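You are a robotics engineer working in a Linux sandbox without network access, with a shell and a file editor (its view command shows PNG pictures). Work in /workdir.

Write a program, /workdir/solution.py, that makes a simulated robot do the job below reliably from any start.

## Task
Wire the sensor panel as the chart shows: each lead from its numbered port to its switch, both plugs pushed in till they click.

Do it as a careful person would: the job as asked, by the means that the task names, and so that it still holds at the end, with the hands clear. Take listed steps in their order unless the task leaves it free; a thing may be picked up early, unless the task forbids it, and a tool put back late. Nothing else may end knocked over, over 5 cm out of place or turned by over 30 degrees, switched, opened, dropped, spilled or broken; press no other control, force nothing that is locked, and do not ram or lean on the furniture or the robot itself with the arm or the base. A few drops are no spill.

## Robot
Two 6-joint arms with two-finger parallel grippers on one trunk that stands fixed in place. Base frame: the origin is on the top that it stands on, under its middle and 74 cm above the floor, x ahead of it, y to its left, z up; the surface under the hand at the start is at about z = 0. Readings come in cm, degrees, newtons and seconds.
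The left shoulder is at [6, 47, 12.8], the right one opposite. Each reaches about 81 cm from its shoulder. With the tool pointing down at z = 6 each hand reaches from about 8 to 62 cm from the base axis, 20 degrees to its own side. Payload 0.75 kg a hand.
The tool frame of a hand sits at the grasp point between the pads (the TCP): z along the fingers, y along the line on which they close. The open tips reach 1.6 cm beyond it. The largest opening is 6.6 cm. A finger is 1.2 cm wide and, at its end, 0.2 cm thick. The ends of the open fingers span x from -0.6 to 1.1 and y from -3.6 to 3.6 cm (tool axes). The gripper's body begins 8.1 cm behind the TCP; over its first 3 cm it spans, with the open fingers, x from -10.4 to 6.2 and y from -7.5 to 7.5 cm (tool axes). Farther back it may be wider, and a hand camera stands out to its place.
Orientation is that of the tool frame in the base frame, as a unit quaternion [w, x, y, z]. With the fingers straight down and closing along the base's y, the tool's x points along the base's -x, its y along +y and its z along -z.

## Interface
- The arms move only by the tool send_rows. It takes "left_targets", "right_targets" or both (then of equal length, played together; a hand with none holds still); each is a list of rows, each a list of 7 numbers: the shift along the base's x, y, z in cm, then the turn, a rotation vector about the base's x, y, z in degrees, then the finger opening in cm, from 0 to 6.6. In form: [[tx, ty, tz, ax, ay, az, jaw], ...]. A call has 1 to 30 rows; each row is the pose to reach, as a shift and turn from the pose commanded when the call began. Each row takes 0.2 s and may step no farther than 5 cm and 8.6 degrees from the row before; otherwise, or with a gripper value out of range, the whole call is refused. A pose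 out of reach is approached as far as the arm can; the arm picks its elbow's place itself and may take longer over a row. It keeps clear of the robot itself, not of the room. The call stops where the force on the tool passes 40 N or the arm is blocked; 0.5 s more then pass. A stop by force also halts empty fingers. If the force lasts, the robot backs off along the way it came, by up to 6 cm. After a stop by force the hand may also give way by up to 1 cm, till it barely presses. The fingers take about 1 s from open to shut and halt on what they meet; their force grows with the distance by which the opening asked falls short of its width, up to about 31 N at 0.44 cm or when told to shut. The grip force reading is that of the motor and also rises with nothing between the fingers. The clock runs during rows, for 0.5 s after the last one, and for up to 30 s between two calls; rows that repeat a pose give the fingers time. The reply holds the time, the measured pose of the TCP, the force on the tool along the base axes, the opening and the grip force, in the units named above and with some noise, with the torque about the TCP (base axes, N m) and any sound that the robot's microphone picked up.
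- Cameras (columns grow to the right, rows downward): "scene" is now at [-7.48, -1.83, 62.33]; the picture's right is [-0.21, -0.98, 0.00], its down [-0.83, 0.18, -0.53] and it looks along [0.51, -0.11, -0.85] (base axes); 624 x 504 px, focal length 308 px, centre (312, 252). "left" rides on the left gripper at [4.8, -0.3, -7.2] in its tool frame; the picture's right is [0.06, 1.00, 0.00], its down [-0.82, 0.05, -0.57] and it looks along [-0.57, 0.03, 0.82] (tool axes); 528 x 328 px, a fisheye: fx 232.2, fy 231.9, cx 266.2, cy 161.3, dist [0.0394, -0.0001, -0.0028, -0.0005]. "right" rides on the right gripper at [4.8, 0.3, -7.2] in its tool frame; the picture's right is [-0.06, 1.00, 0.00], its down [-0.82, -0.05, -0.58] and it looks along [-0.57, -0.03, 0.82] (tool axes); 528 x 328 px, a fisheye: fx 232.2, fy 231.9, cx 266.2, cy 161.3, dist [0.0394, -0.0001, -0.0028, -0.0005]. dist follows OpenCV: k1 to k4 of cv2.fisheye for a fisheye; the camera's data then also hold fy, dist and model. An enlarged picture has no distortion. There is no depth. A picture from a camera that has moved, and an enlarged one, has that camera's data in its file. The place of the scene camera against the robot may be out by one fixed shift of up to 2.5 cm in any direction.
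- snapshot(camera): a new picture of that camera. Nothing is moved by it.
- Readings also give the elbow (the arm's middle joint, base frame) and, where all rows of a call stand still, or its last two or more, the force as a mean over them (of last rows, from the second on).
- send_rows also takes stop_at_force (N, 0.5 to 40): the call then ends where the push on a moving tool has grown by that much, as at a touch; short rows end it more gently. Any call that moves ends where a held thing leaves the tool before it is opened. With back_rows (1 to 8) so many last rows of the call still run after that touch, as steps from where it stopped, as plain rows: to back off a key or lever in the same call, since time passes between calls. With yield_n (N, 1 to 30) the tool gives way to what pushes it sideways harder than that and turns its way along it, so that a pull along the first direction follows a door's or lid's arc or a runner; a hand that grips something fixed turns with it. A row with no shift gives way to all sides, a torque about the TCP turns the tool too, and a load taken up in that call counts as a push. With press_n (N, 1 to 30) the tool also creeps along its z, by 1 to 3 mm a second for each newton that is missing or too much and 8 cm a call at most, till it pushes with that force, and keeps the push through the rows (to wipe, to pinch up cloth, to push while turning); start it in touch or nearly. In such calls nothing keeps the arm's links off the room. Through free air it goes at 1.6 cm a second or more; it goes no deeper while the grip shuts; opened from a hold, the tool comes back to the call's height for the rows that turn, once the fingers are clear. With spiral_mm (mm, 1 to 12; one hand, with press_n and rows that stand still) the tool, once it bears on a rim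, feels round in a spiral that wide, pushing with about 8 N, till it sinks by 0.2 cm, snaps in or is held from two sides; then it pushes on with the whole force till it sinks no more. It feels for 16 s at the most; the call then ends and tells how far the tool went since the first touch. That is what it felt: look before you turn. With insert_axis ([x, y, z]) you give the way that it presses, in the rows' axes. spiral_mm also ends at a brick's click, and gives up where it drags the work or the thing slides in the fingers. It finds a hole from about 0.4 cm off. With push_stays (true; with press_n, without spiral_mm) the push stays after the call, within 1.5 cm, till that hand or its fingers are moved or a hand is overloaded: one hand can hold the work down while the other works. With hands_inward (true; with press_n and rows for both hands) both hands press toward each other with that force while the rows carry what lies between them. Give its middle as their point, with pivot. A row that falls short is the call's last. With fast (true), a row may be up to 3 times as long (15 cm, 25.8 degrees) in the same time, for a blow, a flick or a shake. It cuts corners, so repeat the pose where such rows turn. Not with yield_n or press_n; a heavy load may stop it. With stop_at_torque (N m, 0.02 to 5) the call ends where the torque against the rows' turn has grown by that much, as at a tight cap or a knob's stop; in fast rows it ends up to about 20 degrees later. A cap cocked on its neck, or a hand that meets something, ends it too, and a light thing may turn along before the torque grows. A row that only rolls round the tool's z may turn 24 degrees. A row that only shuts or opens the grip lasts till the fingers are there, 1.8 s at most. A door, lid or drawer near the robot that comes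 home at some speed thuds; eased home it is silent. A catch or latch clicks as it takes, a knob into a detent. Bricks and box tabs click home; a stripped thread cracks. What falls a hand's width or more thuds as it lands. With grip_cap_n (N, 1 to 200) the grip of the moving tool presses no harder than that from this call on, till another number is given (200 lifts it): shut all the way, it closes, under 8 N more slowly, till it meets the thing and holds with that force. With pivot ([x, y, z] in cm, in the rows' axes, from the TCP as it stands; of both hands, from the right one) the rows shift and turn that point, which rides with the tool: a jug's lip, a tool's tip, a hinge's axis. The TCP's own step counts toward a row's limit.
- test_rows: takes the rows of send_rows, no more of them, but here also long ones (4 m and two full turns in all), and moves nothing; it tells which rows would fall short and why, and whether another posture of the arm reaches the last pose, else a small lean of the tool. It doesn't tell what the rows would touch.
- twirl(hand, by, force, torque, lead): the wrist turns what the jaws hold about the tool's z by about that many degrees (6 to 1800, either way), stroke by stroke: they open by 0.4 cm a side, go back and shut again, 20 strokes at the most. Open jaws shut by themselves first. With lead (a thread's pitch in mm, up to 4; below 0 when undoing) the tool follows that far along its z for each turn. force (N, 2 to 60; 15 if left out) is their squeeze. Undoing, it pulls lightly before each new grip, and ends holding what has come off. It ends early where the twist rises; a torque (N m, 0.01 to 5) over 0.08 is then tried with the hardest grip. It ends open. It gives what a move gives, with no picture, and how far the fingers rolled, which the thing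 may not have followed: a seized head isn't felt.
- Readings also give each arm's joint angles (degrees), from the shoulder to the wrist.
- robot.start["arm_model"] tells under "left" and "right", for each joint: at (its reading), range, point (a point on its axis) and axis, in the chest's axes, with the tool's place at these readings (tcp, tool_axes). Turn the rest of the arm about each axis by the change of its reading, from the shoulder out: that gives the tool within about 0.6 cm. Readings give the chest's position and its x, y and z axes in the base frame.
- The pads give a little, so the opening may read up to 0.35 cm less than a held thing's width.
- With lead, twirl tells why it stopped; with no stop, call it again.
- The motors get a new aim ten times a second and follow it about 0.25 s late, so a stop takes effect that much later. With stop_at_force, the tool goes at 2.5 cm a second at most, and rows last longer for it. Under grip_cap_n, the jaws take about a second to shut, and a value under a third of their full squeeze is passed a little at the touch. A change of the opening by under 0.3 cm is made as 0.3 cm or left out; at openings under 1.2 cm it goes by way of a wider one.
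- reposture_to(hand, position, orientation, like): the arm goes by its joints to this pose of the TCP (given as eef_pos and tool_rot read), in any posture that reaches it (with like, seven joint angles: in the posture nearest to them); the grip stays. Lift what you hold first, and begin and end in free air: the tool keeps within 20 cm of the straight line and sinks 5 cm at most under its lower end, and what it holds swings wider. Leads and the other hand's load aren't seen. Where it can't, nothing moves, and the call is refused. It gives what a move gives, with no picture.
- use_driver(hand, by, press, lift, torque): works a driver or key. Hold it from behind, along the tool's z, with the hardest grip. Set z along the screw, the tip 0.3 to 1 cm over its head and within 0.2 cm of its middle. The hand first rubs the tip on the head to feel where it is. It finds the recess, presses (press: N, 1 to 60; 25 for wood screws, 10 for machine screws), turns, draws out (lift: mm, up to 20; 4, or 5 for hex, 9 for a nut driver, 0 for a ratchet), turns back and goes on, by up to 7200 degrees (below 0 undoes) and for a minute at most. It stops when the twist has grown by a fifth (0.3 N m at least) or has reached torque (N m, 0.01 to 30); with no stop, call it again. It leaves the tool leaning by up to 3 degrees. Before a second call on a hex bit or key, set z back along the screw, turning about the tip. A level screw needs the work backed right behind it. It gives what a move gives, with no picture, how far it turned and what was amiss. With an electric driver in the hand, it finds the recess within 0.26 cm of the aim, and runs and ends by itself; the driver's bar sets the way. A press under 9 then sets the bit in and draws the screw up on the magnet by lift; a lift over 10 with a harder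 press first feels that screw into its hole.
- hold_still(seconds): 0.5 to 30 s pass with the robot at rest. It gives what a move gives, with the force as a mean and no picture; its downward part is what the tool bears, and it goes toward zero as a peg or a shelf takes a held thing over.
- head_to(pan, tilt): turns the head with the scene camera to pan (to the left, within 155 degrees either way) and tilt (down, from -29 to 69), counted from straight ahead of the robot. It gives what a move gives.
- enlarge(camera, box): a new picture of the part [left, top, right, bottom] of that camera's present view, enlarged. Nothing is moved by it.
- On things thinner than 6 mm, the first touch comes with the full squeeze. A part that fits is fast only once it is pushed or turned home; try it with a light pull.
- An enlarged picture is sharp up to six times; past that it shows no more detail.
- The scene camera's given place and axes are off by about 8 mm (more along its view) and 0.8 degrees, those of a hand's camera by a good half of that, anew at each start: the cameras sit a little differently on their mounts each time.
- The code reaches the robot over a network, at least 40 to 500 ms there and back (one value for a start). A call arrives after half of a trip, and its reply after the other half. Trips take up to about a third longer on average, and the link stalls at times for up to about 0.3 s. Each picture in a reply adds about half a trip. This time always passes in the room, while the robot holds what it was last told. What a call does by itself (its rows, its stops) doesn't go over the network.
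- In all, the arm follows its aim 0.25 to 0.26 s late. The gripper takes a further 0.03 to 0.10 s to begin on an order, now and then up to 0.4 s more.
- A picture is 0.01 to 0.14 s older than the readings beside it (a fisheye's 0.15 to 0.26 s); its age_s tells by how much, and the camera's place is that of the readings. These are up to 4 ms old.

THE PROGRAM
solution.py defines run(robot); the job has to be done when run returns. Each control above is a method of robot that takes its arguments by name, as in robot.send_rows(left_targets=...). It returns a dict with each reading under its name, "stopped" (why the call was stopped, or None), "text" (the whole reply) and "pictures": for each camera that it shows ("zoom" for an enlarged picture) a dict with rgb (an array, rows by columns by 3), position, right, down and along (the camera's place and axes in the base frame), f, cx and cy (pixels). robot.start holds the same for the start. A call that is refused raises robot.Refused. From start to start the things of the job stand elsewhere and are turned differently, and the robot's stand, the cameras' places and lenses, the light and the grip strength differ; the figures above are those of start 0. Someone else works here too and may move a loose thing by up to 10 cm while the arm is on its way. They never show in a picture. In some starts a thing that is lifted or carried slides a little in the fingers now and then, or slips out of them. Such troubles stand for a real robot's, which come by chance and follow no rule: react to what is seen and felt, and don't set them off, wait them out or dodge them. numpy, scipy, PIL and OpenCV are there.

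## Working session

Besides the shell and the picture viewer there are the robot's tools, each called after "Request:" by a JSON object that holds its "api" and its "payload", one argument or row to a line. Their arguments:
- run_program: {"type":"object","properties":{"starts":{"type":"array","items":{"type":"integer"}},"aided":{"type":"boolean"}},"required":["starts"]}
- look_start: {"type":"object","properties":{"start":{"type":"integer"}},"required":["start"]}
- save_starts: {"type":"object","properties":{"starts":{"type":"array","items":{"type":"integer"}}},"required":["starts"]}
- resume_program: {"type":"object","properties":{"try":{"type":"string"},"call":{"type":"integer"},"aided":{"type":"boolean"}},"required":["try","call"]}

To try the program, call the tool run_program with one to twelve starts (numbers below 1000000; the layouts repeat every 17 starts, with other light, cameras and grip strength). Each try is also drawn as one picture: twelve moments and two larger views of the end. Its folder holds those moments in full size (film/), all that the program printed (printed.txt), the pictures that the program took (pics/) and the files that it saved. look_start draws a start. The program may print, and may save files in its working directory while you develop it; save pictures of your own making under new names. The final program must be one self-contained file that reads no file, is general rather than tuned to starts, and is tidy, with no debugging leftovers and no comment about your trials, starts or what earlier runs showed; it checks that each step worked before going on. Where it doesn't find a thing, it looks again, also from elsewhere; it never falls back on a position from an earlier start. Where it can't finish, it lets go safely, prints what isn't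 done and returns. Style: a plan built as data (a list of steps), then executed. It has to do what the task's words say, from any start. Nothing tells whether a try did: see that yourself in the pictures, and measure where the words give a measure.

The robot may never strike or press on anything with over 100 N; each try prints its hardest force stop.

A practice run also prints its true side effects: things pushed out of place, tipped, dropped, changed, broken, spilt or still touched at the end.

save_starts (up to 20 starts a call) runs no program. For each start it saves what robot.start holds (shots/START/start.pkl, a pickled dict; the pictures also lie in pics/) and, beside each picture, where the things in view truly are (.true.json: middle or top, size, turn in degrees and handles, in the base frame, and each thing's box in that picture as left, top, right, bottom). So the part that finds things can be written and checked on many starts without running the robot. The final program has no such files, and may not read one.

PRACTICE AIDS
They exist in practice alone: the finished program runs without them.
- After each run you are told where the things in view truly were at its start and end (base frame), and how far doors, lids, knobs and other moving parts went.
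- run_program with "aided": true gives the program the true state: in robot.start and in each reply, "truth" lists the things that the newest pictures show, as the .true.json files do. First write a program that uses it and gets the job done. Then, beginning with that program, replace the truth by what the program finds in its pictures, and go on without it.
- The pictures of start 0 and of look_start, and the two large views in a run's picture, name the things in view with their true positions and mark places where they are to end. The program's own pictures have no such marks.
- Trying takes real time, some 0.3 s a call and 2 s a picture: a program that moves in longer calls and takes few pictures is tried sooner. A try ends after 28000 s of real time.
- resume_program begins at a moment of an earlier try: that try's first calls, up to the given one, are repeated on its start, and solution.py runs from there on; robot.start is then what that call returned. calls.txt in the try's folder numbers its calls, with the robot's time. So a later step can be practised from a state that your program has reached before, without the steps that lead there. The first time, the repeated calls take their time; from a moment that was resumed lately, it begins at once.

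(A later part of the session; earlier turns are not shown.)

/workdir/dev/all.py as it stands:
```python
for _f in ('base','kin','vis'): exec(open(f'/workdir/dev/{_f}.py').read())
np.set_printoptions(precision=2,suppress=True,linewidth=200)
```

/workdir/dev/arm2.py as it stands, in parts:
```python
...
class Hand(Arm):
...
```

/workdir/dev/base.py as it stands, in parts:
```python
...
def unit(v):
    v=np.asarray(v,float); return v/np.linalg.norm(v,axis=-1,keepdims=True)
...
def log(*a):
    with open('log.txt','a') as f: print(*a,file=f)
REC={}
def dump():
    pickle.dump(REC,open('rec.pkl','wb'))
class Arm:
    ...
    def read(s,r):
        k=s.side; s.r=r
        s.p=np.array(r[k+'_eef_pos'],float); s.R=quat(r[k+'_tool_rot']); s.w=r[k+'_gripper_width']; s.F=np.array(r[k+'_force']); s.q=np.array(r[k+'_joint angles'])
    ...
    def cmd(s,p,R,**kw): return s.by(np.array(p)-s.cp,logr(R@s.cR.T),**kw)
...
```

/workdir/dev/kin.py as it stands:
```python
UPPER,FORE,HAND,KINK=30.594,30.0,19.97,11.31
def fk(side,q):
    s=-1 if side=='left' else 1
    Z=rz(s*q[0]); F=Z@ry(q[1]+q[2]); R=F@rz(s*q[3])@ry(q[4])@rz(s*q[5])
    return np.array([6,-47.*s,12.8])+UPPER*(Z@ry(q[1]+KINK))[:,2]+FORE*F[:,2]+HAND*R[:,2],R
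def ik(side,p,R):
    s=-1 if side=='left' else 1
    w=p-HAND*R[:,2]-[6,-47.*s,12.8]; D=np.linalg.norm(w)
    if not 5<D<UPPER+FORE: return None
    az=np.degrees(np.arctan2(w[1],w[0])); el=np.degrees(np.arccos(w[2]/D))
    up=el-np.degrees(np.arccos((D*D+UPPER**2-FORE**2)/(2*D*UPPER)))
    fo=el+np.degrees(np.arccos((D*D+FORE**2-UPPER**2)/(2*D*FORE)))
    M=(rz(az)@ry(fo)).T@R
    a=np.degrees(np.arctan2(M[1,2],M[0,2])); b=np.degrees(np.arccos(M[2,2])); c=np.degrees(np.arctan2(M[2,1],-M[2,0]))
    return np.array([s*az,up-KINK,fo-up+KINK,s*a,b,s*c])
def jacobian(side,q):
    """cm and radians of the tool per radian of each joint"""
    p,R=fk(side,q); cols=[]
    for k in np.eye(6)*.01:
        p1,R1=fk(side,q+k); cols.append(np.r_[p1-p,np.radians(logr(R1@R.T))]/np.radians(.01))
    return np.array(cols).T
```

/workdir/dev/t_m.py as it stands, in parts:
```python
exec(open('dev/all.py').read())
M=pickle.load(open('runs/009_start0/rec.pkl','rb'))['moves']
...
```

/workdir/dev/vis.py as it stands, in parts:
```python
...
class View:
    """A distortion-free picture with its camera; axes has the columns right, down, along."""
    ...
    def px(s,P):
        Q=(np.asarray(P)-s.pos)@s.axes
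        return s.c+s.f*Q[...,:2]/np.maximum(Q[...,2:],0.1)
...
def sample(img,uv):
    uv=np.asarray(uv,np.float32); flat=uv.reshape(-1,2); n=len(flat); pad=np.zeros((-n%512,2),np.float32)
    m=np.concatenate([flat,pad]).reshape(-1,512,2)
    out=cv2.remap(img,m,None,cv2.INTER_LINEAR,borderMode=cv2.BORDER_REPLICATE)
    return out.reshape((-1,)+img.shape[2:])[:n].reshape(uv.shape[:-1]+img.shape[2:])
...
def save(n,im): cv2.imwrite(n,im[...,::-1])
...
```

View /workdir/v/a.png

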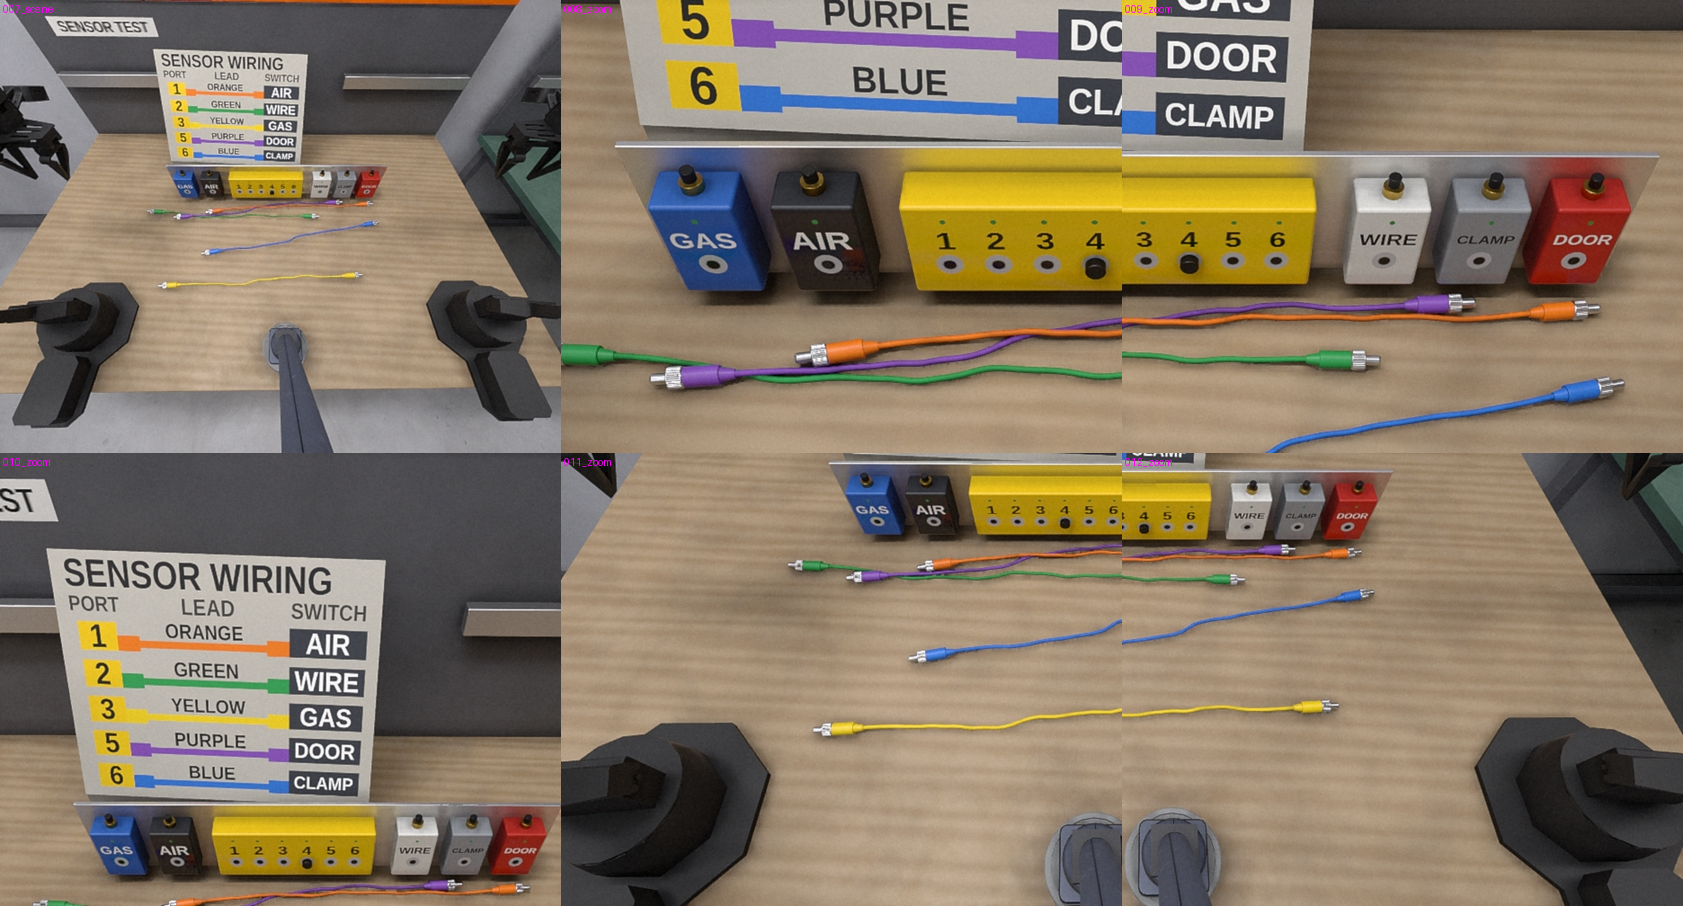

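Request:
{"api": "run_program", "payload": {
  "starts": [9,10,11,12,13,14,15,16],
  "aided": true
}}

```text
start 9: the program ran to its end; ended at 7 s after 11 calls; force stops 0; side effects: none; picture: runs/014_start9/film.png
truly, at the start (base frame, cm): orange lead middle [17.3, 8.9, 0.3]; orange plug middle [14.9, 33.3, 0.7], turned 9.0 degrees; orange plug middle [19.6, -15.4, 0.7], turned -178.0 degrees; green lead middle [24.8, 6.5, 0.4]; green plug middle [21.0, 30.7, 0.7], turned -172.0 degrees; green plug middle [27.9, -17.8, 0.7], turned 11.0 degrees; yellow lead middle [10.5, 5.7, 0.3]; yellow plug middle [10.5, 30.2, 0.7], turned 3.0 degrees; yellow plug middle [10.4, -18.8, 0.7], turned 176.0 degrees; purple lead middle [25.5, -3.8, 0.3]; purple plug middle [20.5, 19.7, 0.7], turned 3.0 degrees; purple plug middle [31.5, -27.1, 0.7], turned -179.0 degrees; blue lead middle [17.6, -12.6, 0.3]; blue plug middle [14.2, 11.6, 0.7], turned -175.0 degrees; blue plug middle [21.2, -36.9, 0.7], turned 12.0 degrees; wiring chart middle [53.2, -0.9, 17.3], turned -94.0 degrees
truly, at the end (base frame, cm): orange lead middle [17.3, 8.9, 0.3]; orange plug middle [14.9, 33.3, 0.7], turned 9.0 degrees; orange plug middle [19.6, -15.4, 0.7], turned -178.0 degrees; green lead middle [24.8, 6.5, 0.4]; green plug middle [21.0, 30.7, 0.7], turned -172.0 degrees; green plug middle [27.9, -17.8, 0.7], turned 11.0 degrees; yellow lead middle [10.5, 5.7, 0.3]; yellow plug middle [10.5, 30.2, 0.7], turned 3.0 degrees; yellow plug middle [10.4, -18.8, 0.7], turned 176.0 degrees; purple lead middle [25.5, -3.8, 0.3]; purple plug middle [20.5, 19.7, 0.7], turned 3.0 degrees; purple plug middle [31.5, -27.1, 0.7], turned -179.0 degrees; blue lead middle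 [17.6, -12.6, 0.3]; blue plug middle [14.2, 11.6, 0.7], turned -175.0 degrees; blue plug middle [21.2, -36.9, 0.7], turned 12.0 degrees

start 10: the program ran to its end; ended at 7 s after 11 calls; force stops 0; side effects: none; picture: runs/014_start10/film.png
truly, at the start (base frame, cm): orange lead middle [27.7, 6.6, 0.3]; orange plug middle [27.7, 31.1, 0.7], turned 3.0 degrees; orange plug middle [27.5, -17.9, 0.7], turned 176.0 degrees; green lead middle [41.1, -1.9, 0.3]; green plug middle [43.6, 22.5, 0.7], turned 171.0 degrees; green plug middle [38.8, -26.3, 0.7], turned -2.0 degrees; yellow lead middle [18.5, 3.4, 0.3]; yellow plug middle [17.1, 27.8, 0.7], turned 7.0 degrees; yellow plug middle [19.7, -21.1, 0.7], turned 180.0 degrees; purple lead middle [31.5, -1.1, 0.3]; purple plug middle [32.6, 23.3, 0.7], turned 1.0 degrees; purple plug middle [30.1, -25.6, 0.7], turned 174.0 degrees; blue lead middle [23.0, -10.6, 0.3]; blue plug middle [24.4, 13.9, 0.7], turned 174.0 degrees; blue plug middle [21.9, -35.1, 0.7], turned 1.0 degrees; wiring chart middle [62.6, -7.9, 17.3], turned -92.0 degrees
truly, at the end (base frame, cm): orange lead middle [27.7, 6.6, 0.3]; orange plug middle [27.7, 31.1, 0.7], turned 3.0 degrees; orange plug middle [27.5, -17.9, 0.7], turned 176.0 degrees; green lead middle [41.1, -1.9, 0.3]; green plug middle [43.6, 22.5, 0.7], turned 171.0 degrees; green plug middle [38.8, -26.3, 0.7], turned -2.0 degrees; yellow lead middle [18.5, 3.4, 0.3]; yellow plug middle [17.1, 27.8, 0.7], turned 7.0 degrees; yellow plug middle [19.7, -21.1, 0.7], turned 180.0 degrees; purple lead middle [31.5, -1.1, 0.3]; purple plug middle [32.6, 23.3, 0.7], turned 1.0 degrees; purple plug middle [30.1, -25.6, 0.7], turned 174.0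 degrees; blue lead middle [23.0, -10.6, 0.3]; blue plug middle [24.4, 13.9, 0.7], turned 174.0 degrees; blue plug middle [21.9, -35.1, 0.7], turned 1.0 degrees

start 11: the program ran to its end; ended at 7 s after 11 calls; force stops 0; side effects: none; picture: runs/014_start11/film.png
truly, at the start (base frame, cm): orange lead middle [30.3, 7.3, 0.6]; orange plug middle [30.9, 31.6, 0.7], turned 176.0 degrees; orange plug middle [36.0, -16.0, 0.7], turned 26.0 degrees; green lead middle [37.1, -10.1, 0.4]; green plug middle [37.4, 14.4, 0.7], turned 176.0 degrees; green plug middle [36.5, -34.6, 0.8], turned -10.0 degrees; yellow lead middle [22.3, 1.1, 0.3]; yellow plug middle [25.6, 25.3, 0.7], turned -5.0 degrees; yellow plug middle [18.7, -23.2, 0.7], turned 168.0 degrees; purple lead middle [35.5, -19.7, 0.3]; purple plug middle [32.2, 4.5, 0.7], turned 12.0 degrees; purple plug middle [39.3, -43.9, 0.7], turned -175.0 degrees; blue lead middle [26.3, -16.3, 0.3]; blue plug middle [24.0, 8.1, 0.7], turned -177.0 degrees; blue plug middle [29.3, -40.6, 0.7], turned 10.0 degrees; wiring chart middle [65.9, -9.8, 17.3], turned -86.0 degrees
truly, at the end (base frame, cm): orange lead middle [30.3, 7.3, 0.6]; orange plug middle [30.9, 31.6, 0.7], turned 176.0 degrees; orange plug middle [36.0, -16.0, 0.7], turned 26.0 degrees; green lead middle [37.1, -10.1, 0.4]; green plug middle [37.4, 14.4, 0.7], turned 176.0 degrees; green plug middle [36.5, -34.6, 0.8], turned -10.0 degrees; yellow lead middle [22.3, 1.1, 0.3]; yellow plug middle [25.6, 25.3, 0.7], turned -5.0 degrees; yellow plug middle [18.7, -23.2, 0.7], turned 168.0 degrees; purple lead middle [35.5, -19.7, 0.3]; purple plug middle [32.2, 4.5, 0.7], turned 12.0 degrees; purple plug middle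 [39.3, -43.9, 0.7], turned -175.0 degrees; blue lead middle [26.3, -16.3, 0.3]; blue plug middle [24.0, 8.1, 0.7], turned -177.0 degrees; blue plug middle [29.3, -40.6, 0.7], turned 10.0 degrees

start 12: the program ran to its end; ended at 10 s after 11 calls; force stops 0; side effects: none; picture: runs/014_start12/film.png
truly, at the start (base frame, cm): orange lead middle [40.1, 12.2, 0.4]; orange plug middle [39.5, 36.4, 0.7], turned -5.0 degrees; orange plug middle [42.1, -12.0, 0.7], turned 175.0 degrees; green lead middle [39.6, 3.5, 0.3]; green plug middle [42.9, 27.6, 0.7], turned 167.0 degrees; green plug middle [38.2, -20.9, 0.7], turned -3.0 degrees; yellow lead middle [18.3, -4.6, 0.3]; yellow plug middle [19.3, 19.8, 0.7], turned 1.0 degrees; yellow plug middle [17.1, -29.1, 0.7], turned 174.0 degrees; purple lead middle [31.6, 10.9, 0.3]; purple plug middle [30.5, 35.4, 0.7], turned 6.0 degrees; purple plug middle [32.6, -13.6, 0.7], turned 179.0 degrees; blue lead middle [27.3, -12.4, 0.3]; blue plug middle [25.4, 12.0, 0.7], turned -179.0 degrees; blue plug middle [29.6, -36.8, 0.7], turned 8.0 degrees; wiring chart middle [66.3, -9.1, 17.3], turned -98.0 degrees
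truly, at the end (base frame, cm): orange lead middle [40.1, 12.2, 0.4]; orange plug middle [39.5, 36.4, 0.7], turned -5.0 degrees; orange plug middle [42.1, -12.0, 0.7], turned 175.0 degrees; green lead middle [39.6, 3.5, 0.3]; green plug middle [42.9, 27.6, 0.7], turned 167.0 degrees; green plug middle [38.2, -20.9, 0.7], turned -3.0 degrees; yellow lead middle [18.3, -4.6, 0.3]; yellow plug middle [19.3, 19.8, 0.7], turned 1.0 degrees; yellow plug middle [17.1, -29.1, 0.7], turned 174.0 degrees; purple lead middle [31.6, 10.9, 0.3]; purple plug middle [30.5, 35.4, 0.7], turned 6.0 degrees; purple plug middle [32.6, -13.6, 0.7], turned 179.0 degrees; blue lead middle [27.3, -12.4, 0.3]; blue plug middle [25.4, 12.0, 0.7], turned -179.0 degrees; blue plug middle [29.6, -36.8, 0.7], turned 8.0 degrees

start 13: the program ran to its end; ended at 7 s after 11 calls; force stops 0; side effects: none; picture: runs/014_start13/film.png
truly, at the start (base frame, cm): orange lead middle [40.4, 13.8, 0.3]; orange plug middle [39.9, 38.4, 0.7], turned 5.0 degrees; orange plug middle [40.0, -10.6, 0.7], turned 176.0 degrees; green lead middle [39.3, 3.9, 0.4]; green plug middle [37.9, 28.1, 0.7], turned -2.0 degrees; green plug middle [42.8, -20.3, 0.7], turned -177.0 degrees; yellow lead middle [21.8, 9.6, 0.3]; yellow plug middle [22.8, 34.1, 0.7], turned 1.0 degrees; yellow plug middle [20.7, -14.9, 0.7], turned 174.0 degrees; purple lead middle [31.4, -6.0, 0.3]; purple plug middle [31.3, 18.5, 0.7], turned 3.0 degrees; purple plug middle [31.3, -30.5, 0.7], turned 176.0 degrees; blue lead middle [26.0, -4.5, 0.3]; blue plug middle [26.3, 20.0, 0.7], turned 176.0 degrees; blue plug middle [26.0, -29.0, 0.7], turned 3.0 degrees; wiring chart middle [67.9, 0.3, 17.3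], turned -86.0 degrees
truly, at the end (base frame, cm): orange lead middle [40.4, 13.8, 0.3]; orange plug middle [39.9, 38.4, 0.7], turned 5.0 degrees; orange plug middle [40.0, -10.6, 0.7], turned 176.0 degrees; green lead middle [39.3, 3.9, 0.4]; green plug middle [37.9, 28.1, 0.7], turned -2.0 degrees; green plug middle [42.8, -20.3, 0.7], turned -177.0 degrees; yellow lead middle [21.8, 9.6, 0.3]; yellow plug middle [22.8, 34.1, 0.7], turned 1.0 degrees; yellow plug middle [20.7, -14.9, 0.7], turned 174.0 degrees; purple lead middle [31.4, -6.0, 0.3]; purple plug middle [31.3, 18.5, 0.7], turned 3.0 degrees; purple plug middle [31.3, -30.5, 0.7], turned 176.0 degrees; blue lead middle [26.0, -4.5, 0.3]; blue plug middle [26.3, 20.0, 0.7], turned 176.0 degrees; blue plug middle [26.0, -29.0, 0.7], turned 3.0 degrees

start 14: the program ran to its end; ended at 9 s after 11 calls; force stops 0; side effects: none; picture: runs/014_start14/film.png
truly, at the start (base frame, cm): orange lead middle [19.8, 1.3, 0.3]; orange plug middle [19.6, 25.8, 0.7], turned 4.0 degrees; orange plug middle [19.8, -23.2, 0.7], turned 177.0 degrees; green lead middle [29.7, -13.4, 0.4]; green plug middle [27.8, 10.9, 0.7], turned 180.0 degrees; green plug middle [31.8, -37.7, 0.7], turned 6.0 degrees; yellow lead middle [8.6, -10.0, 0.3]; yellow plug middle [6.0, 14.3, 0.7], turned 9.0 degrees; yellow plug middle [11.0, -34.4, 0.7], turned -178.0 degrees; purple lead middle [29.7, 1.5, 0.3]; purple plug middle [29.9, 26.0, 0.7], turned 2.0 degrees; purple plug middle [28.9, -22.9, 0.7], turned 175.0 degrees; blue lead middle [15.8, -7.0, 0.3]; blue plug middle [15.1, 17.5, 0.7], turned 178.0 degrees; blue plug middle [16.8, -31.5, 0.7], turned 5.0 degrees; wiring chart middle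 [55.9, -0.5, 17.3], turned -78.0 degrees
truly, at the end (base frame, cm): orange lead middle [19.8, 1.3, 0.3]; orange plug middle [19.6, 25.8, 0.7], turned 4.0 degrees; orange plug middle [19.8, -23.2, 0.7], turned 177.0 degrees; green lead middle [29.7, -13.4, 0.4]; green plug middle [27.8, 10.9, 0.7], turned 180.0 degrees; green plug middle [31.8, -37.7, 0.7], turned 6.0 degrees; yellow lead middle [8.6, -10.0, 0.3]; yellow plug middle [6.0, 14.3, 0.7], turned 9.0 degrees; yellow plug middle [11.0, -34.4, 0.7], turned -178.0 degrees; purple lead middle [29.7, 1.5, 0.3]; purple plug middle [29.9, 26.0, 0.7], turned 2.0 degrees; purple plug middle [28.9, -22.9, 0.7], turned 175.0 degrees; blue lead middle [15.8, -7.0, 0.3]; blue plug middle [15.1, 17.5, 0.7], turned 178.0 degrees; blue plug middle [16.8, -31.5, 0.7], turned 5.0 degrees

start 15: the program ran to its end; ended at 12 s after 11 calls; force stops 0; side effects: none; picture: runs/014_start15/film.png
truly, at the start (base frame, cm): orange lead middle [35.2, 10.2, 0.5]; orange plug middle [38.1, 34.1, 0.7], turned -17.0 degrees; orange plug middle [37.5, -14.1, 0.7], turned -169.0 degrees; green lead middle [43.7, 11.2, 0.3]; green plug middle [45.9, 35.6, 0.7], turned 172.0 degrees; green plug middle [41.7, -13.2, 0.7], turned -1.0 degrees; yellow lead middle [18.7, -3.0, 0.3]; yellow plug middle [20.6, 21.4, 0.7], turned -1.0 degrees; yellow plug middle [16.6, -27.4, 0.7], turned 172.0 degrees; purple lead middle [38.9, -12.2, 0.3]; purple plug middle [41.0, 12.2, 0.7], turned -2.0 degrees; purple plug middle [36.7, -36.6, 0.7], turned 172.0 degrees; blue lead middle [35.5, -4.1, 0.3]; blue plug middle [41.3, 19.5, 0.7], turned 156.0 degrees; blue plug middle [31.7, -28.2, 0.7], turned -7.0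 degrees; wiring chart middle [67.0, -1.1, 17.3], turned -82.0 degrees
truly, at the end (base frame, cm): orange lead middle [35.2, 10.2, 0.5]; orange plug middle [38.1, 34.1, 0.7], turned -17.0 degrees; orange plug middle [37.5, -14.1, 0.7], turned -169.0 degrees; green lead middle [43.7, 11.2, 0.3]; green plug middle [45.9, 35.6, 0.7], turned 172.0 degrees; green plug middle [41.7, -13.2, 0.7], turned -1.0 degrees; yellow lead middle [18.7, -3.0, 0.3]; yellow plug middle [20.6, 21.4, 0.7], turned -1.0 degrees; yellow plug middle [16.6, -27.4, 0.7], turned 172.0 degrees; purple lead middle [38.9, -12.2, 0.3]; purple plug middle [41.0, 12.2, 0.7], turned -2.0 degrees; purple plug middle [36.7, -36.6, 0.7], turned 172.0 degrees; blue lead middle [35.5, -4.1, 0.3]; blue plug middle [41.3, 19.5, 0.7], turned 156.0 degrees; blue plug middle [31.7, -28.2, 0.7], turned -7.0 degrees

start 16: the program ran to its end; ended at 7 s after 11 calls; force stops 0; side effects: none; picture: runs/014_start16/film.png
truly, at the start (base frame, cm): orange lead middle [40.4, 14.5, 0.3]; orange plug middle [40.8, 39.0, 0.7], turned 2.0 degrees; orange plug middle [39.8, -10.0, 0.7], turned 175.0 degrees; green lead middle [36.5, 1.3, 0.3]; green plug middle [36.3, 25.8, 0.7], turned 177.0 degrees; green plug middle [37.0, -23.2, 0.7], turned 4.0 degrees; yellow lead middle [18.1, 15.8, 0.3]; yellow plug middle [19.8, 40.2, 0.7], turned -1.0 degrees; yellow plug middle [16.2, -8.6, 0.7], turned 172.0 degrees; purple lead middle [29.8, 6.0, 0.3]; purple plug middle [29.6, 30.5, 0.7], turned 4.0 degrees; purple plug middle [29.8, -18.5, 0.7], turned 177.0 degrees; blue lead middle [25.2, -7.3, 0.3]; blue plug middle [23.1, 17.1, 0.7], turned -178.0 degrees; blue plug middle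 [27.6, -31.7, 0.7], turned 9.0 degrees; wiring chart middle [66.6, -5.3, 17.3], turned -94.0 degrees
truly, at the end (base frame, cm): orange lead middle [40.4, 14.5, 0.3]; orange plug middle [40.8, 39.0, 0.7], turned 2.0 degrees; orange plug middle [39.8, -10.0, 0.7], turned 175.0 degrees; green lead middle [36.5, 1.3, 0.3]; green plug middle [36.3, 25.8, 0.7], turned 177.0 degrees; green plug middle [37.0, -23.2, 0.7], turned 4.0 degrees; yellow lead middle [18.1, 15.8, 0.3]; yellow plug middle [19.8, 40.2, 0.7], turned -1.0 degrees; yellow plug middle [16.2, -8.6, 0.7], turned 172.0 degrees; purple lead middle [29.8, 6.0, 0.3]; purple plug middle [29.6, 30.5, 0.7], turned 4.0 degrees; purple plug middle [29.8, -18.5, 0.7], turned 177.0 degrees; blue lead middle [25.2, -7.3, 0.3]; blue plug middle [23.1, 17.1, 0.7], turned -178.0 degrees; blue plug middle [27.6, -31.7, 0.7], turned 9.0 degrees
```

```bash
cd /workdir; mkdir -p data; for i in $(seq 0 16); do cp runs/01[34]_start$i/rec.pkl data/s$i.pkl; done; grep -h calib runs/01[34]_start*/log.txt | awk '{printf "%s | ", substr($0,7,32)} END{print ""}'; python3 - <<'E'
exec(open('dev/all.py').read())
ims=[]
for i in range(17):
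    R=pickle.load(open(f'data/s{i}.pkl','rb')); out=None
    X,Y=np.meshgrid(np.arange(58,0,-.25),np.arange(52,-54,-.25),indexing='ij'); P=np.stack([X,Y,X*0+.5],-1)
    a=[sample(View(R[t]['pic']).rgb,View(R[t]['pic']).px(P)) for t in ('tl','tr')]
    im=np.where((Y>0)[...,None],a[0],a[1]).copy(); cv2.putText(im,str(i),(5,20),0,.7,(255,255,255),2); ims.append(im)
ims+=[ims[0]*0]*3
save('v/a.png',np.vstack([np.hstack(ims[k:k+4]) for k in range(0,20,4)]))
E
```

```text
left [-0.85  0.15 -0.22] 1.0 | right [ 0.11  0.32 -0.45] 0.7272 | left [ 0.56  0.2  -0.88] 0.97727 | right [-0.12 -0.49  0.34] 0.8181 | left [-0.06  0.18  0.2 ] 0.81818 | right [ 0.87  0.33 -1.19] 0.6136 | left [ 0.26  0.   -0.44] 0.95454 | right [-0.08 -0.4  -0.23] 0.7954 | left [ 0.12  0.35 -0.35] 0.79545 | right [-0.17 -0.23  0.28] 1.0 | left [ 0.39 -0.15 -0.22] 1.0 | right [-0.36  0.22 -0.21] 0.9772 | left [-0.65 -0.09 -0.3 ] 1.0 | right [ 0.11 -0.67 -0.96] 0.8181 | left [-0.94  0.07  0.49] 0.81818 | right [-0.45  0.05  0.53] 0.8181 | left [ 0.22 -0.18 -0.03] 0.90909 | right [ 0.36  0.38 -0.91] 0.9090 | left [-0.16 -0.29  0.07] 0.95454 | right [0.07 0.18 0.01] 0.9090909 | left [ 0.17  0.04 -0.33] 0.97727 | right [ 0.04 -0.1  -0.05] 1.0 | left [ 0.22  0.29 -0.2 ] 0.77272 | right [-0.9   0.65  0.38] 0.75 | left [0.33 0.06 0.17] 0.70454545 | right [-0.22  0.5   0.18] 0.8181 | left [-0.14 -0.3   0.04] 0.93181 | right [-0.04 -0.    0.19] 1.0 | left [ 0.55  0.05 -1.48] 1.0 | right [ 0.78 -0.29 -1.12] 0.8636 | left [ 0.3   0.01 -0.11] 0.95454 | right [-0.32  0.17  0.15] 0.8181 | left [ 0.44 -0.23 -1.02] 0.93181 | right [ 0.21  0.51 -0.12] 0.9545 | 
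```

View /workdir/v/a.png

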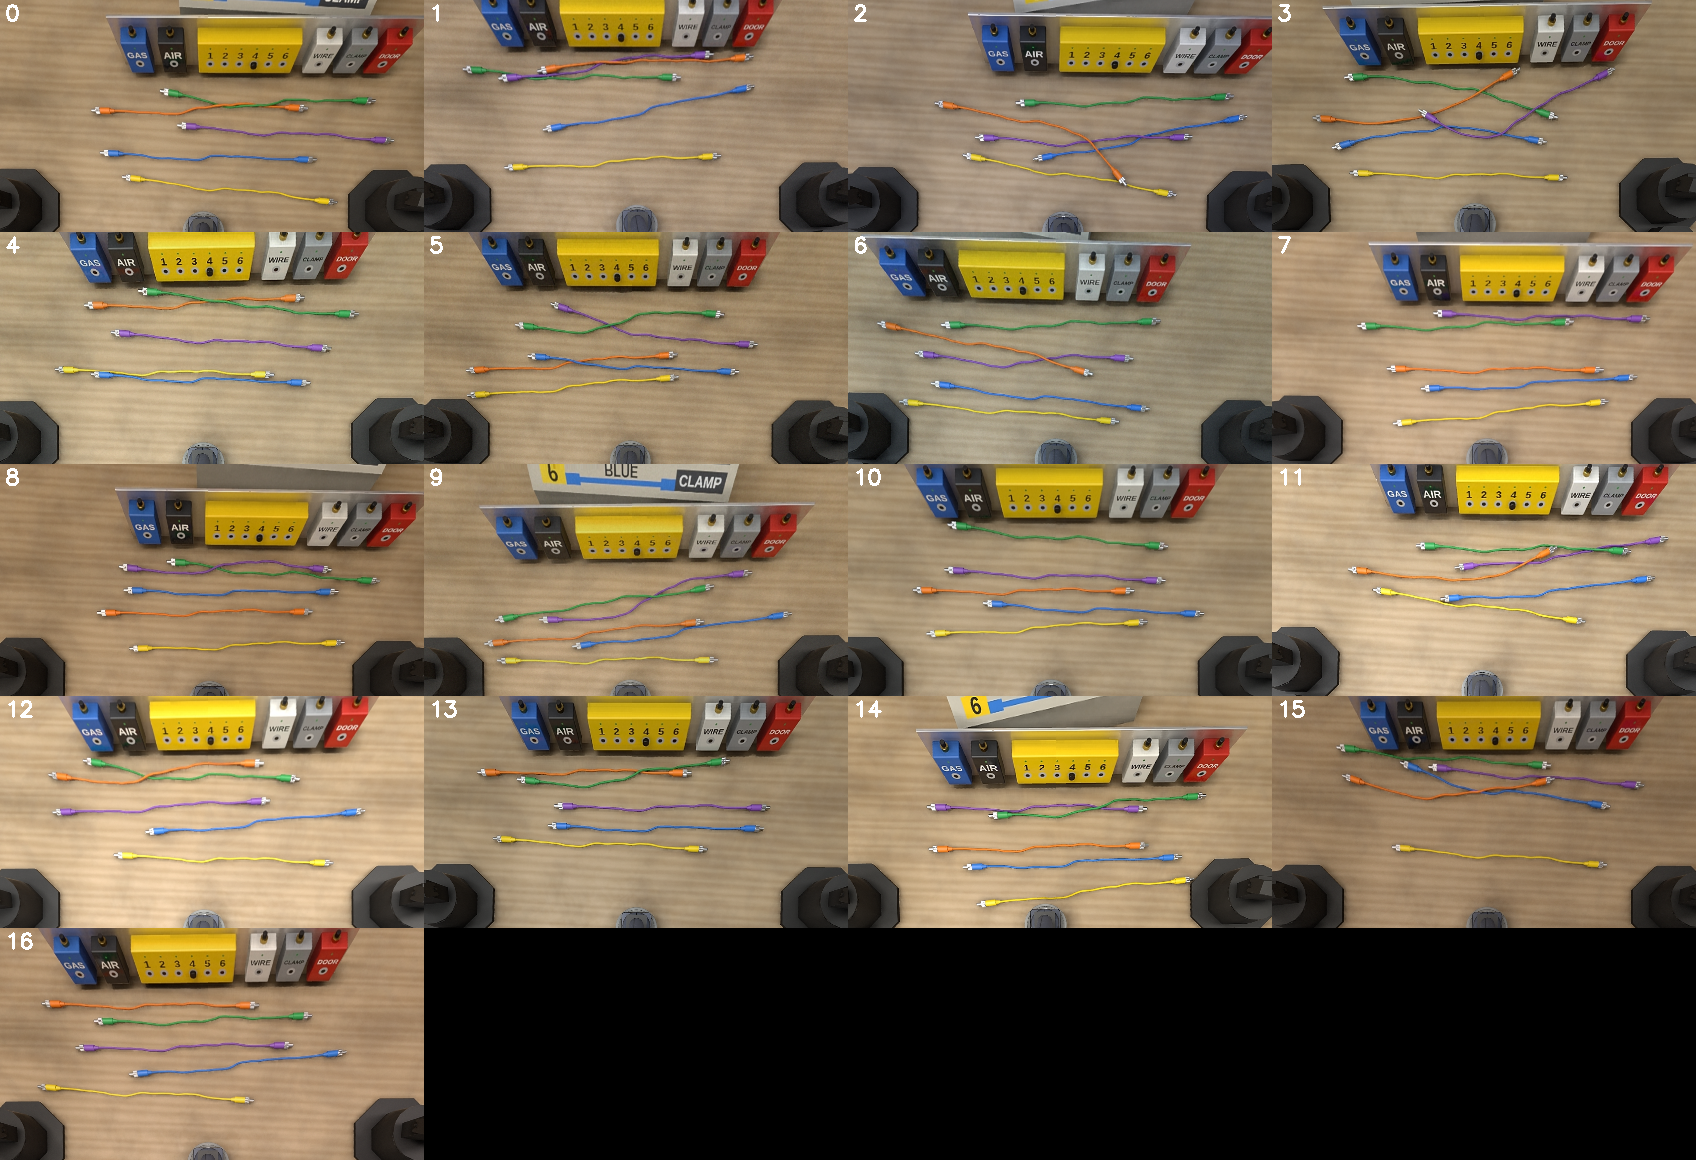

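```bash
cd /workdir; cat > dev/e8.py <<'E'
def box_of(v,P):
    uv=v.px(P); return [int(b) for b in np.r_[np.maximum(uv.min(0),0),np.minimum(uv.max(0),[v.w,v.h])]]
def run(robot):
  try:
    L=Hand(robot,'left'); v=View(robot.start['pictures']['scene'])
    robot.head_to(pan=30,tilt=56); v=View(robot.snapshot(camera='scene')['pictures']['scene'])
    p=np.array([36,28,12.]); a=unit(p+[-6,0,6]-v.pos); z=unit(np.cross(np.cross(a,[1,.6,0]),a))
    for tag,x in (('a',a),('b',np.cross(a,z)),('c',-np.cross(a,z))):
        R=np.c_[x,np.cross(z,x),z]; q=ik('left',p,R); log(tag,q)
        if abs(q[5])>170 or abs(q[4])>120: continue
        L.cmd(p+[0,0,5],R,jaw=2.4)
        r=robot.enlarge(camera='scene',box=box_of(v,L.p+np.array([[i,j,k] for i in(-11,11) for j in(-11,11) for k in(-20,3)])@L.R.T)); REC[tag]=dict(pic=r['pictures']['zoom'],p=L.p,R=L.R)
  finally: dump()
E
./mk base.py kin.py vis.py arm2.py e8.py
```

```text
(no output)
```

Request:
{"api": "run_program", "payload": {
  "starts": [0],
  "aided": true
}}

```text
start 0: the program ran to its end; ended at 2 s after 2 calls; force stops 0; side effects: none; picture: runs/015_start0/film.png
truly, at the start (base frame, cm): orange lead middle [31.7, 1.1, 0.4]; orange plug middle [31.0, 25.5, 0.7], turned 3.0 degrees; orange plug middle [31.8, -23.3, 0.7], turned 173.0 degrees; green lead middle [33.5, -15.9, 0.4]; green plug middle [35.5, 8.3, 0.7], turned 167.0 degrees; green plug middle [33.7, -40.3, 0.7], turned 1.0 degrees; yellow lead middle [11.3, -6.5, 0.3]; yellow plug middle [14.0, 17.8, 0.7], turned -3.0 degrees; yellow plug middle [8.3, -30.9, 0.7], turned 170.0 degrees; purple lead middle [25.6, -20.5, 0.3]; purple plug middle [27.1, 3.9, 0.7], turned 0.0 degrees; purple plug middle [23.8, -45.0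, 0.7], turned 173.0 degrees; blue lead middle [19.4, -1.1, 0.3]; blue plug middle [20.3, 23.4, 0.7], turned 175.0 degrees; blue plug middle [18.8, -25.6, 0.7], turned 2.0 degrees; wiring chart middle [57.8, -16.1, 17.3], turned -93.0 degrees
truly, at the end (base frame, cm): orange lead middle [31.7, 1.1, 0.4]; orange plug middle [31.0, 25.5, 0.7], turned 3.0 degrees; orange plug middle [31.8, -23.3, 0.7], turned 173.0 degrees; green lead middle [33.5, -15.9, 0.4]; green plug middle [35.5, 8.3, 0.7], turned 167.0 degrees; green plug middle [33.7, -40.3, 0.7], turned 1.0 degrees; yellow lead middle [11.3, -6.5, 0.3]; yellow plug middle [14.0, 17.8, 0.7], turned -3.0 degrees; yellow plug middle [8.3, -30.9, 0.7], turned 170.0 degrees; purple lead middle [25.6, -20.5, 0.3]; purple plug middle [27.1, 3.9, 0.7], turned 0.0 degrees; purple plug middle [23.8, -45.0, 0.7], turned 173.0 degrees; blue lead middle [19.4, -1.1, 0.3]; blue plug middle [20.3, 23.4, 0.7], turned 175.0 degrees; blue plug middle [18.8, -25.6, 0.7], turned 2.0 degrees; wiring chart middle [57.8, -16.1, 17.3], turned -93.0 degrees
```

```bash
cd /workdir; cat runs/015_start0/log.txt; python3 - <<'E'
exec(open('dev/all.py').read())
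R=pickle.load(open('runs/015_start0/rec.pkl','rb')); ims=[]
for t in 'abc':
    if t not in R: continue
    v=View(R[t]['pic']); A,Z=np.meshgrid(np.arange(-13,13,.05),np.arange(-24,4,.05)); P=np.stack([A*0,A,Z] if t=='a' else [A,A*0,Z],-1)@R[t]['R'].T+R[t]['p']
    im=(255*(sample(v.rgb,v.px(P))/255.)**.55).astype(np.uint8).copy()
    for k in range(-12,13,2): cv2.line(im,((k+13)*20,0),((k+13)*20,560),(0,255,255) if k==0 else (0,120,255),1); cv2.putText(im,str(k),((k+13)*20,12),0,.4,(255,0,0))
    for k in range(-24,4,2): cv2.line(im,(0,(k+24)*20),(520,(k+24)*20),(0,255,255) if k==0 else (0,120,255),1); cv2.putText(im,str(k),(0,(k+24)*20),0,.4,(255,0,0))
    ims.append(im); print(t,(v.pos-R[t]['p'])@R[t]['R'])
save('v/a.png',np.hstack(ims))
E
```

```text
a [  55.70621268   49.9969089   120.83538311 -102.88822877  133.67629918
  166.36610468]
b [  55.70621268   49.9969089   120.83538311 -102.88822877  133.67629918
 -103.63389532]
c [  55.70621268   49.9969089   120.83538311 -102.88822877  133.67629918
   76.36610468]Traceback (most recent call last):
  File "<stdin>", line 10, in <module>
    return _nx.concatenate(arrs, 1, dtype=dtype, casting=casting)
           ~~~~~~~~~~~~~~~^^^^^^^^^^^^^^^^^^^^^^^^^^^^^^^^^^^^^^^
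ValueError: need at least one array to concatenate
```

View /workdir/v/a.png

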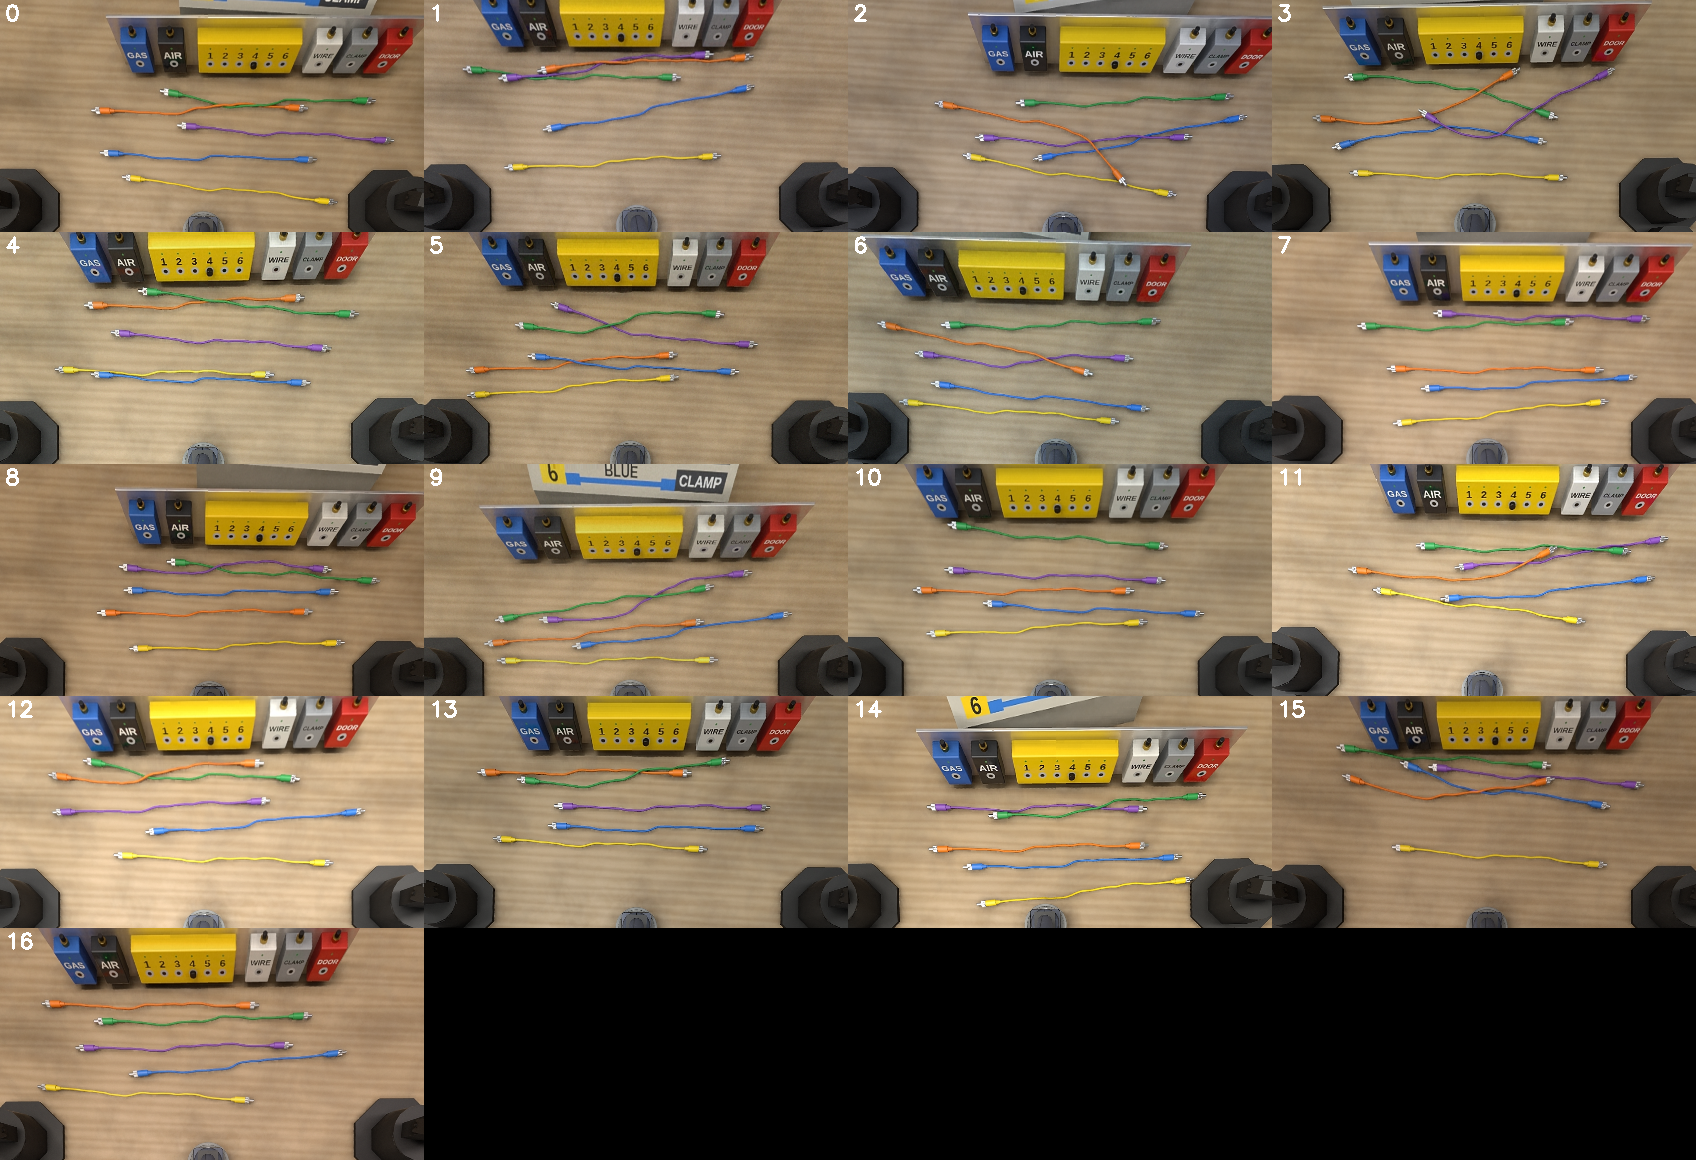

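```bash
cd /workdir; sed -i 's/p=np.array(\[36,28,12.\]); a=unit(p+\[-6,0,6\]-v.pos); z=unit(np.cross(np.cross(a,\[1,.6,0\]),a))/p=np.array([30,8,20.]); a=unit(p+[0,8,0]-v.pos); z=unit(np.cross(np.cross(a,[0,-1,0]),a))/' dev/e8.py; ./mk base.py kin.py vis.py arm2.py e8.py
cat > dev/t_g.py <<'E'
exec(open('dev/all.py').read())
import glob
R=pickle.load(open(sorted(glob.glob('runs/*'))[-1]+'/rec.pkl','rb')); ims=[]
for t in 'abc':
    if t not in R: continue
    v=View(R[t]['pic']); A,Z=np.meshgrid(np.arange(-13,13,.05),np.arange(-24,4,.05)); P=np.stack([A*0,A,Z] if t=='a' else [A,A*0,Z],-1)@R[t]['R'].T+R[t]['p']
    im=(255*(sample(v.rgb,v.px(P))/255.)**.55).astype(np.uint8).copy()
    for k in range(-12,13,2): cv2.line(im,((k+13)*20,0),((k+13)*20,560),(0,255,255) if k==0 else (0,120,255),1); cv2.putText(im,str(k),((k+13)*20,12),0,.4,(255,0,0))
    for k in range(-24,4,2): cv2.line(im,(0,(k+24)*20),(520,(k+24)*20),(0,255,255) if k==0 else (0,120,255),1); cv2.putText(im,str(k),(0,(k+24)*20),0,.4,(255,0,0))
    ims.append(im); print(t,(v.pos-R[t]['p'])@R[t]['R'])
save('v/a.png',np.hstack(ims))
E
```

```text
(no output)
```

Request:
{"api": "run_program", "payload": {
  "starts": [0],
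  "aided": true
}}

```text
start 0: the program ran to its end; ended at 11 s after 6 calls; force stops 0; side effects: none; picture: runs/016_start0/film.png
truly, at the start (base frame, cm): orange lead middle [31.7, 1.1, 0.4]; orange plug middle [31.0, 25.5, 0.7], turned 3.0 degrees; orange plug middle [31.8, -23.3, 0.7], turned 173.0 degrees; green lead middle [33.5, -15.9, 0.4]; green plug middle [35.5, 8.3, 0.7], turned 167.0 degrees; green plug middle [33.7, -40.3, 0.7], turned 1.0 degrees; yellow lead middle [11.3, -6.5, 0.3]; yellow plug middle [14.0, 17.8, 0.7], turned -3.0 degrees; yellow plug middle [8.3, -30.9, 0.7], turned 170.0 degrees; purple lead middle [25.6, -20.5, 0.3]; purple plug middle [27.1, 3.9, 0.7], turned 0.0 degrees; purple plug middle [23.8, -45.0, 0.7], turned 173.0 degrees; blue lead middle [19.4, -1.1, 0.3]; blue plug middle [20.3, 23.4, 0.7], turned 175.0 degrees; blue plug middle [18.8, -25.6, 0.7], turned 2.0 degrees; wiring chart middle [57.8, -16.1, 17.3], turned -93.0 degrees
truly, at the end (base frame, cm): orange lead middle [31.7, 1.1, 0.4]; orange plug middle [31.0, 25.5, 0.7], turned 3.0 degrees; orange plug middle [31.8, -23.3, 0.7], turned 173.0 degrees; green lead middle [33.5, -15.9, 0.4]; green plug middle [35.5, 8.3, 0.7], turned 167.0 degrees; green plug middle [33.7, -40.3, 0.7], turned 1.0 degrees; yellow lead middle [11.3, -6.5, 0.3]; yellow plug middle [14.0, 17.8, 0.7], turned -3.0 degrees; yellow plug middle [8.3, -30.9, 0.7], turned 170.0 degrees; purple lead middle [25.6, -20.5, 0.3]; purple plug middle [27.1, 3.9, 0.7], turned 0.0 degrees; purple plug middle [23.8, -45.0, 0.7], turned 173.0 degrees; blue lead middle [19.4, -1.1, 0.3]; blue plug middle [20.3, 23.4, 0.7], turned 175.0 degrees; blue plug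 middle [18.8, -25.6, 0.7], turned 2.0 degrees; wiring chart middle [57.8, -16.1, 17.3], turned -93.0 degrees
```

```bash
cd /workdir; cat runs/016_start0/log.txt; python3 dev/t_g.py
```

```text
a [ 42.2335561    0.68086591 130.63322744 121.37480806  48.37157833
 178.06566253]
b [ 42.2335561    0.68086591 130.63322744 121.37480806  48.37157833
 -91.93433747]
c [ 42.2335561    0.68086591 130.63322744 121.37480806  48.37157833
  88.06566253]
b [  3.38 -53.02  -7.88]
c [-53.22   4.08  -6.8 ]
```

View /workdir/v/a.png

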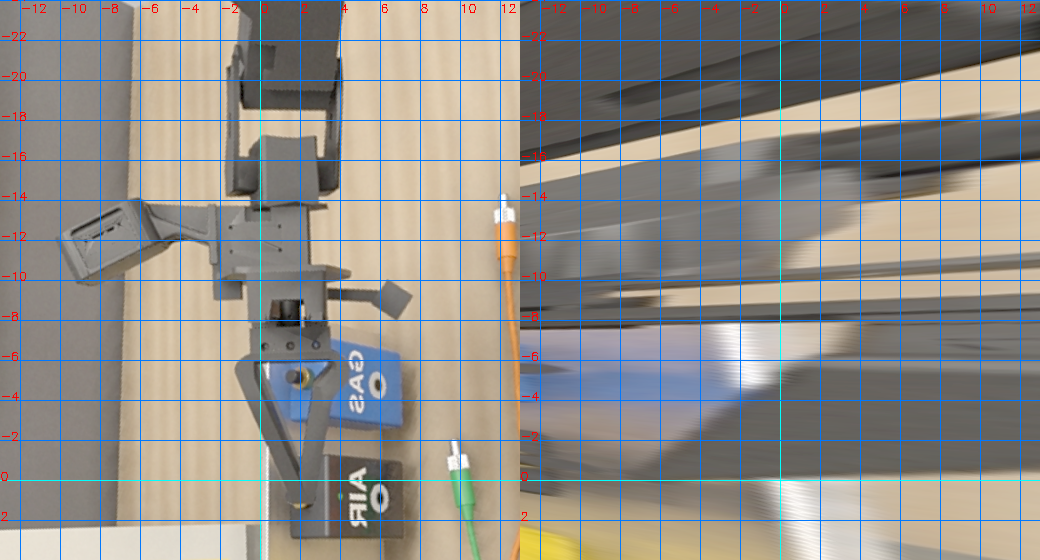

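```bash
cd /workdir; sed -i "s/if t=='a' else/if t!='b' else/; s/for t in 'abc'/for t in 'c'/" dev/t_g.py; python3 dev/t_g.py
```

```text
c [-53.22   4.08  -6.8 ]
```

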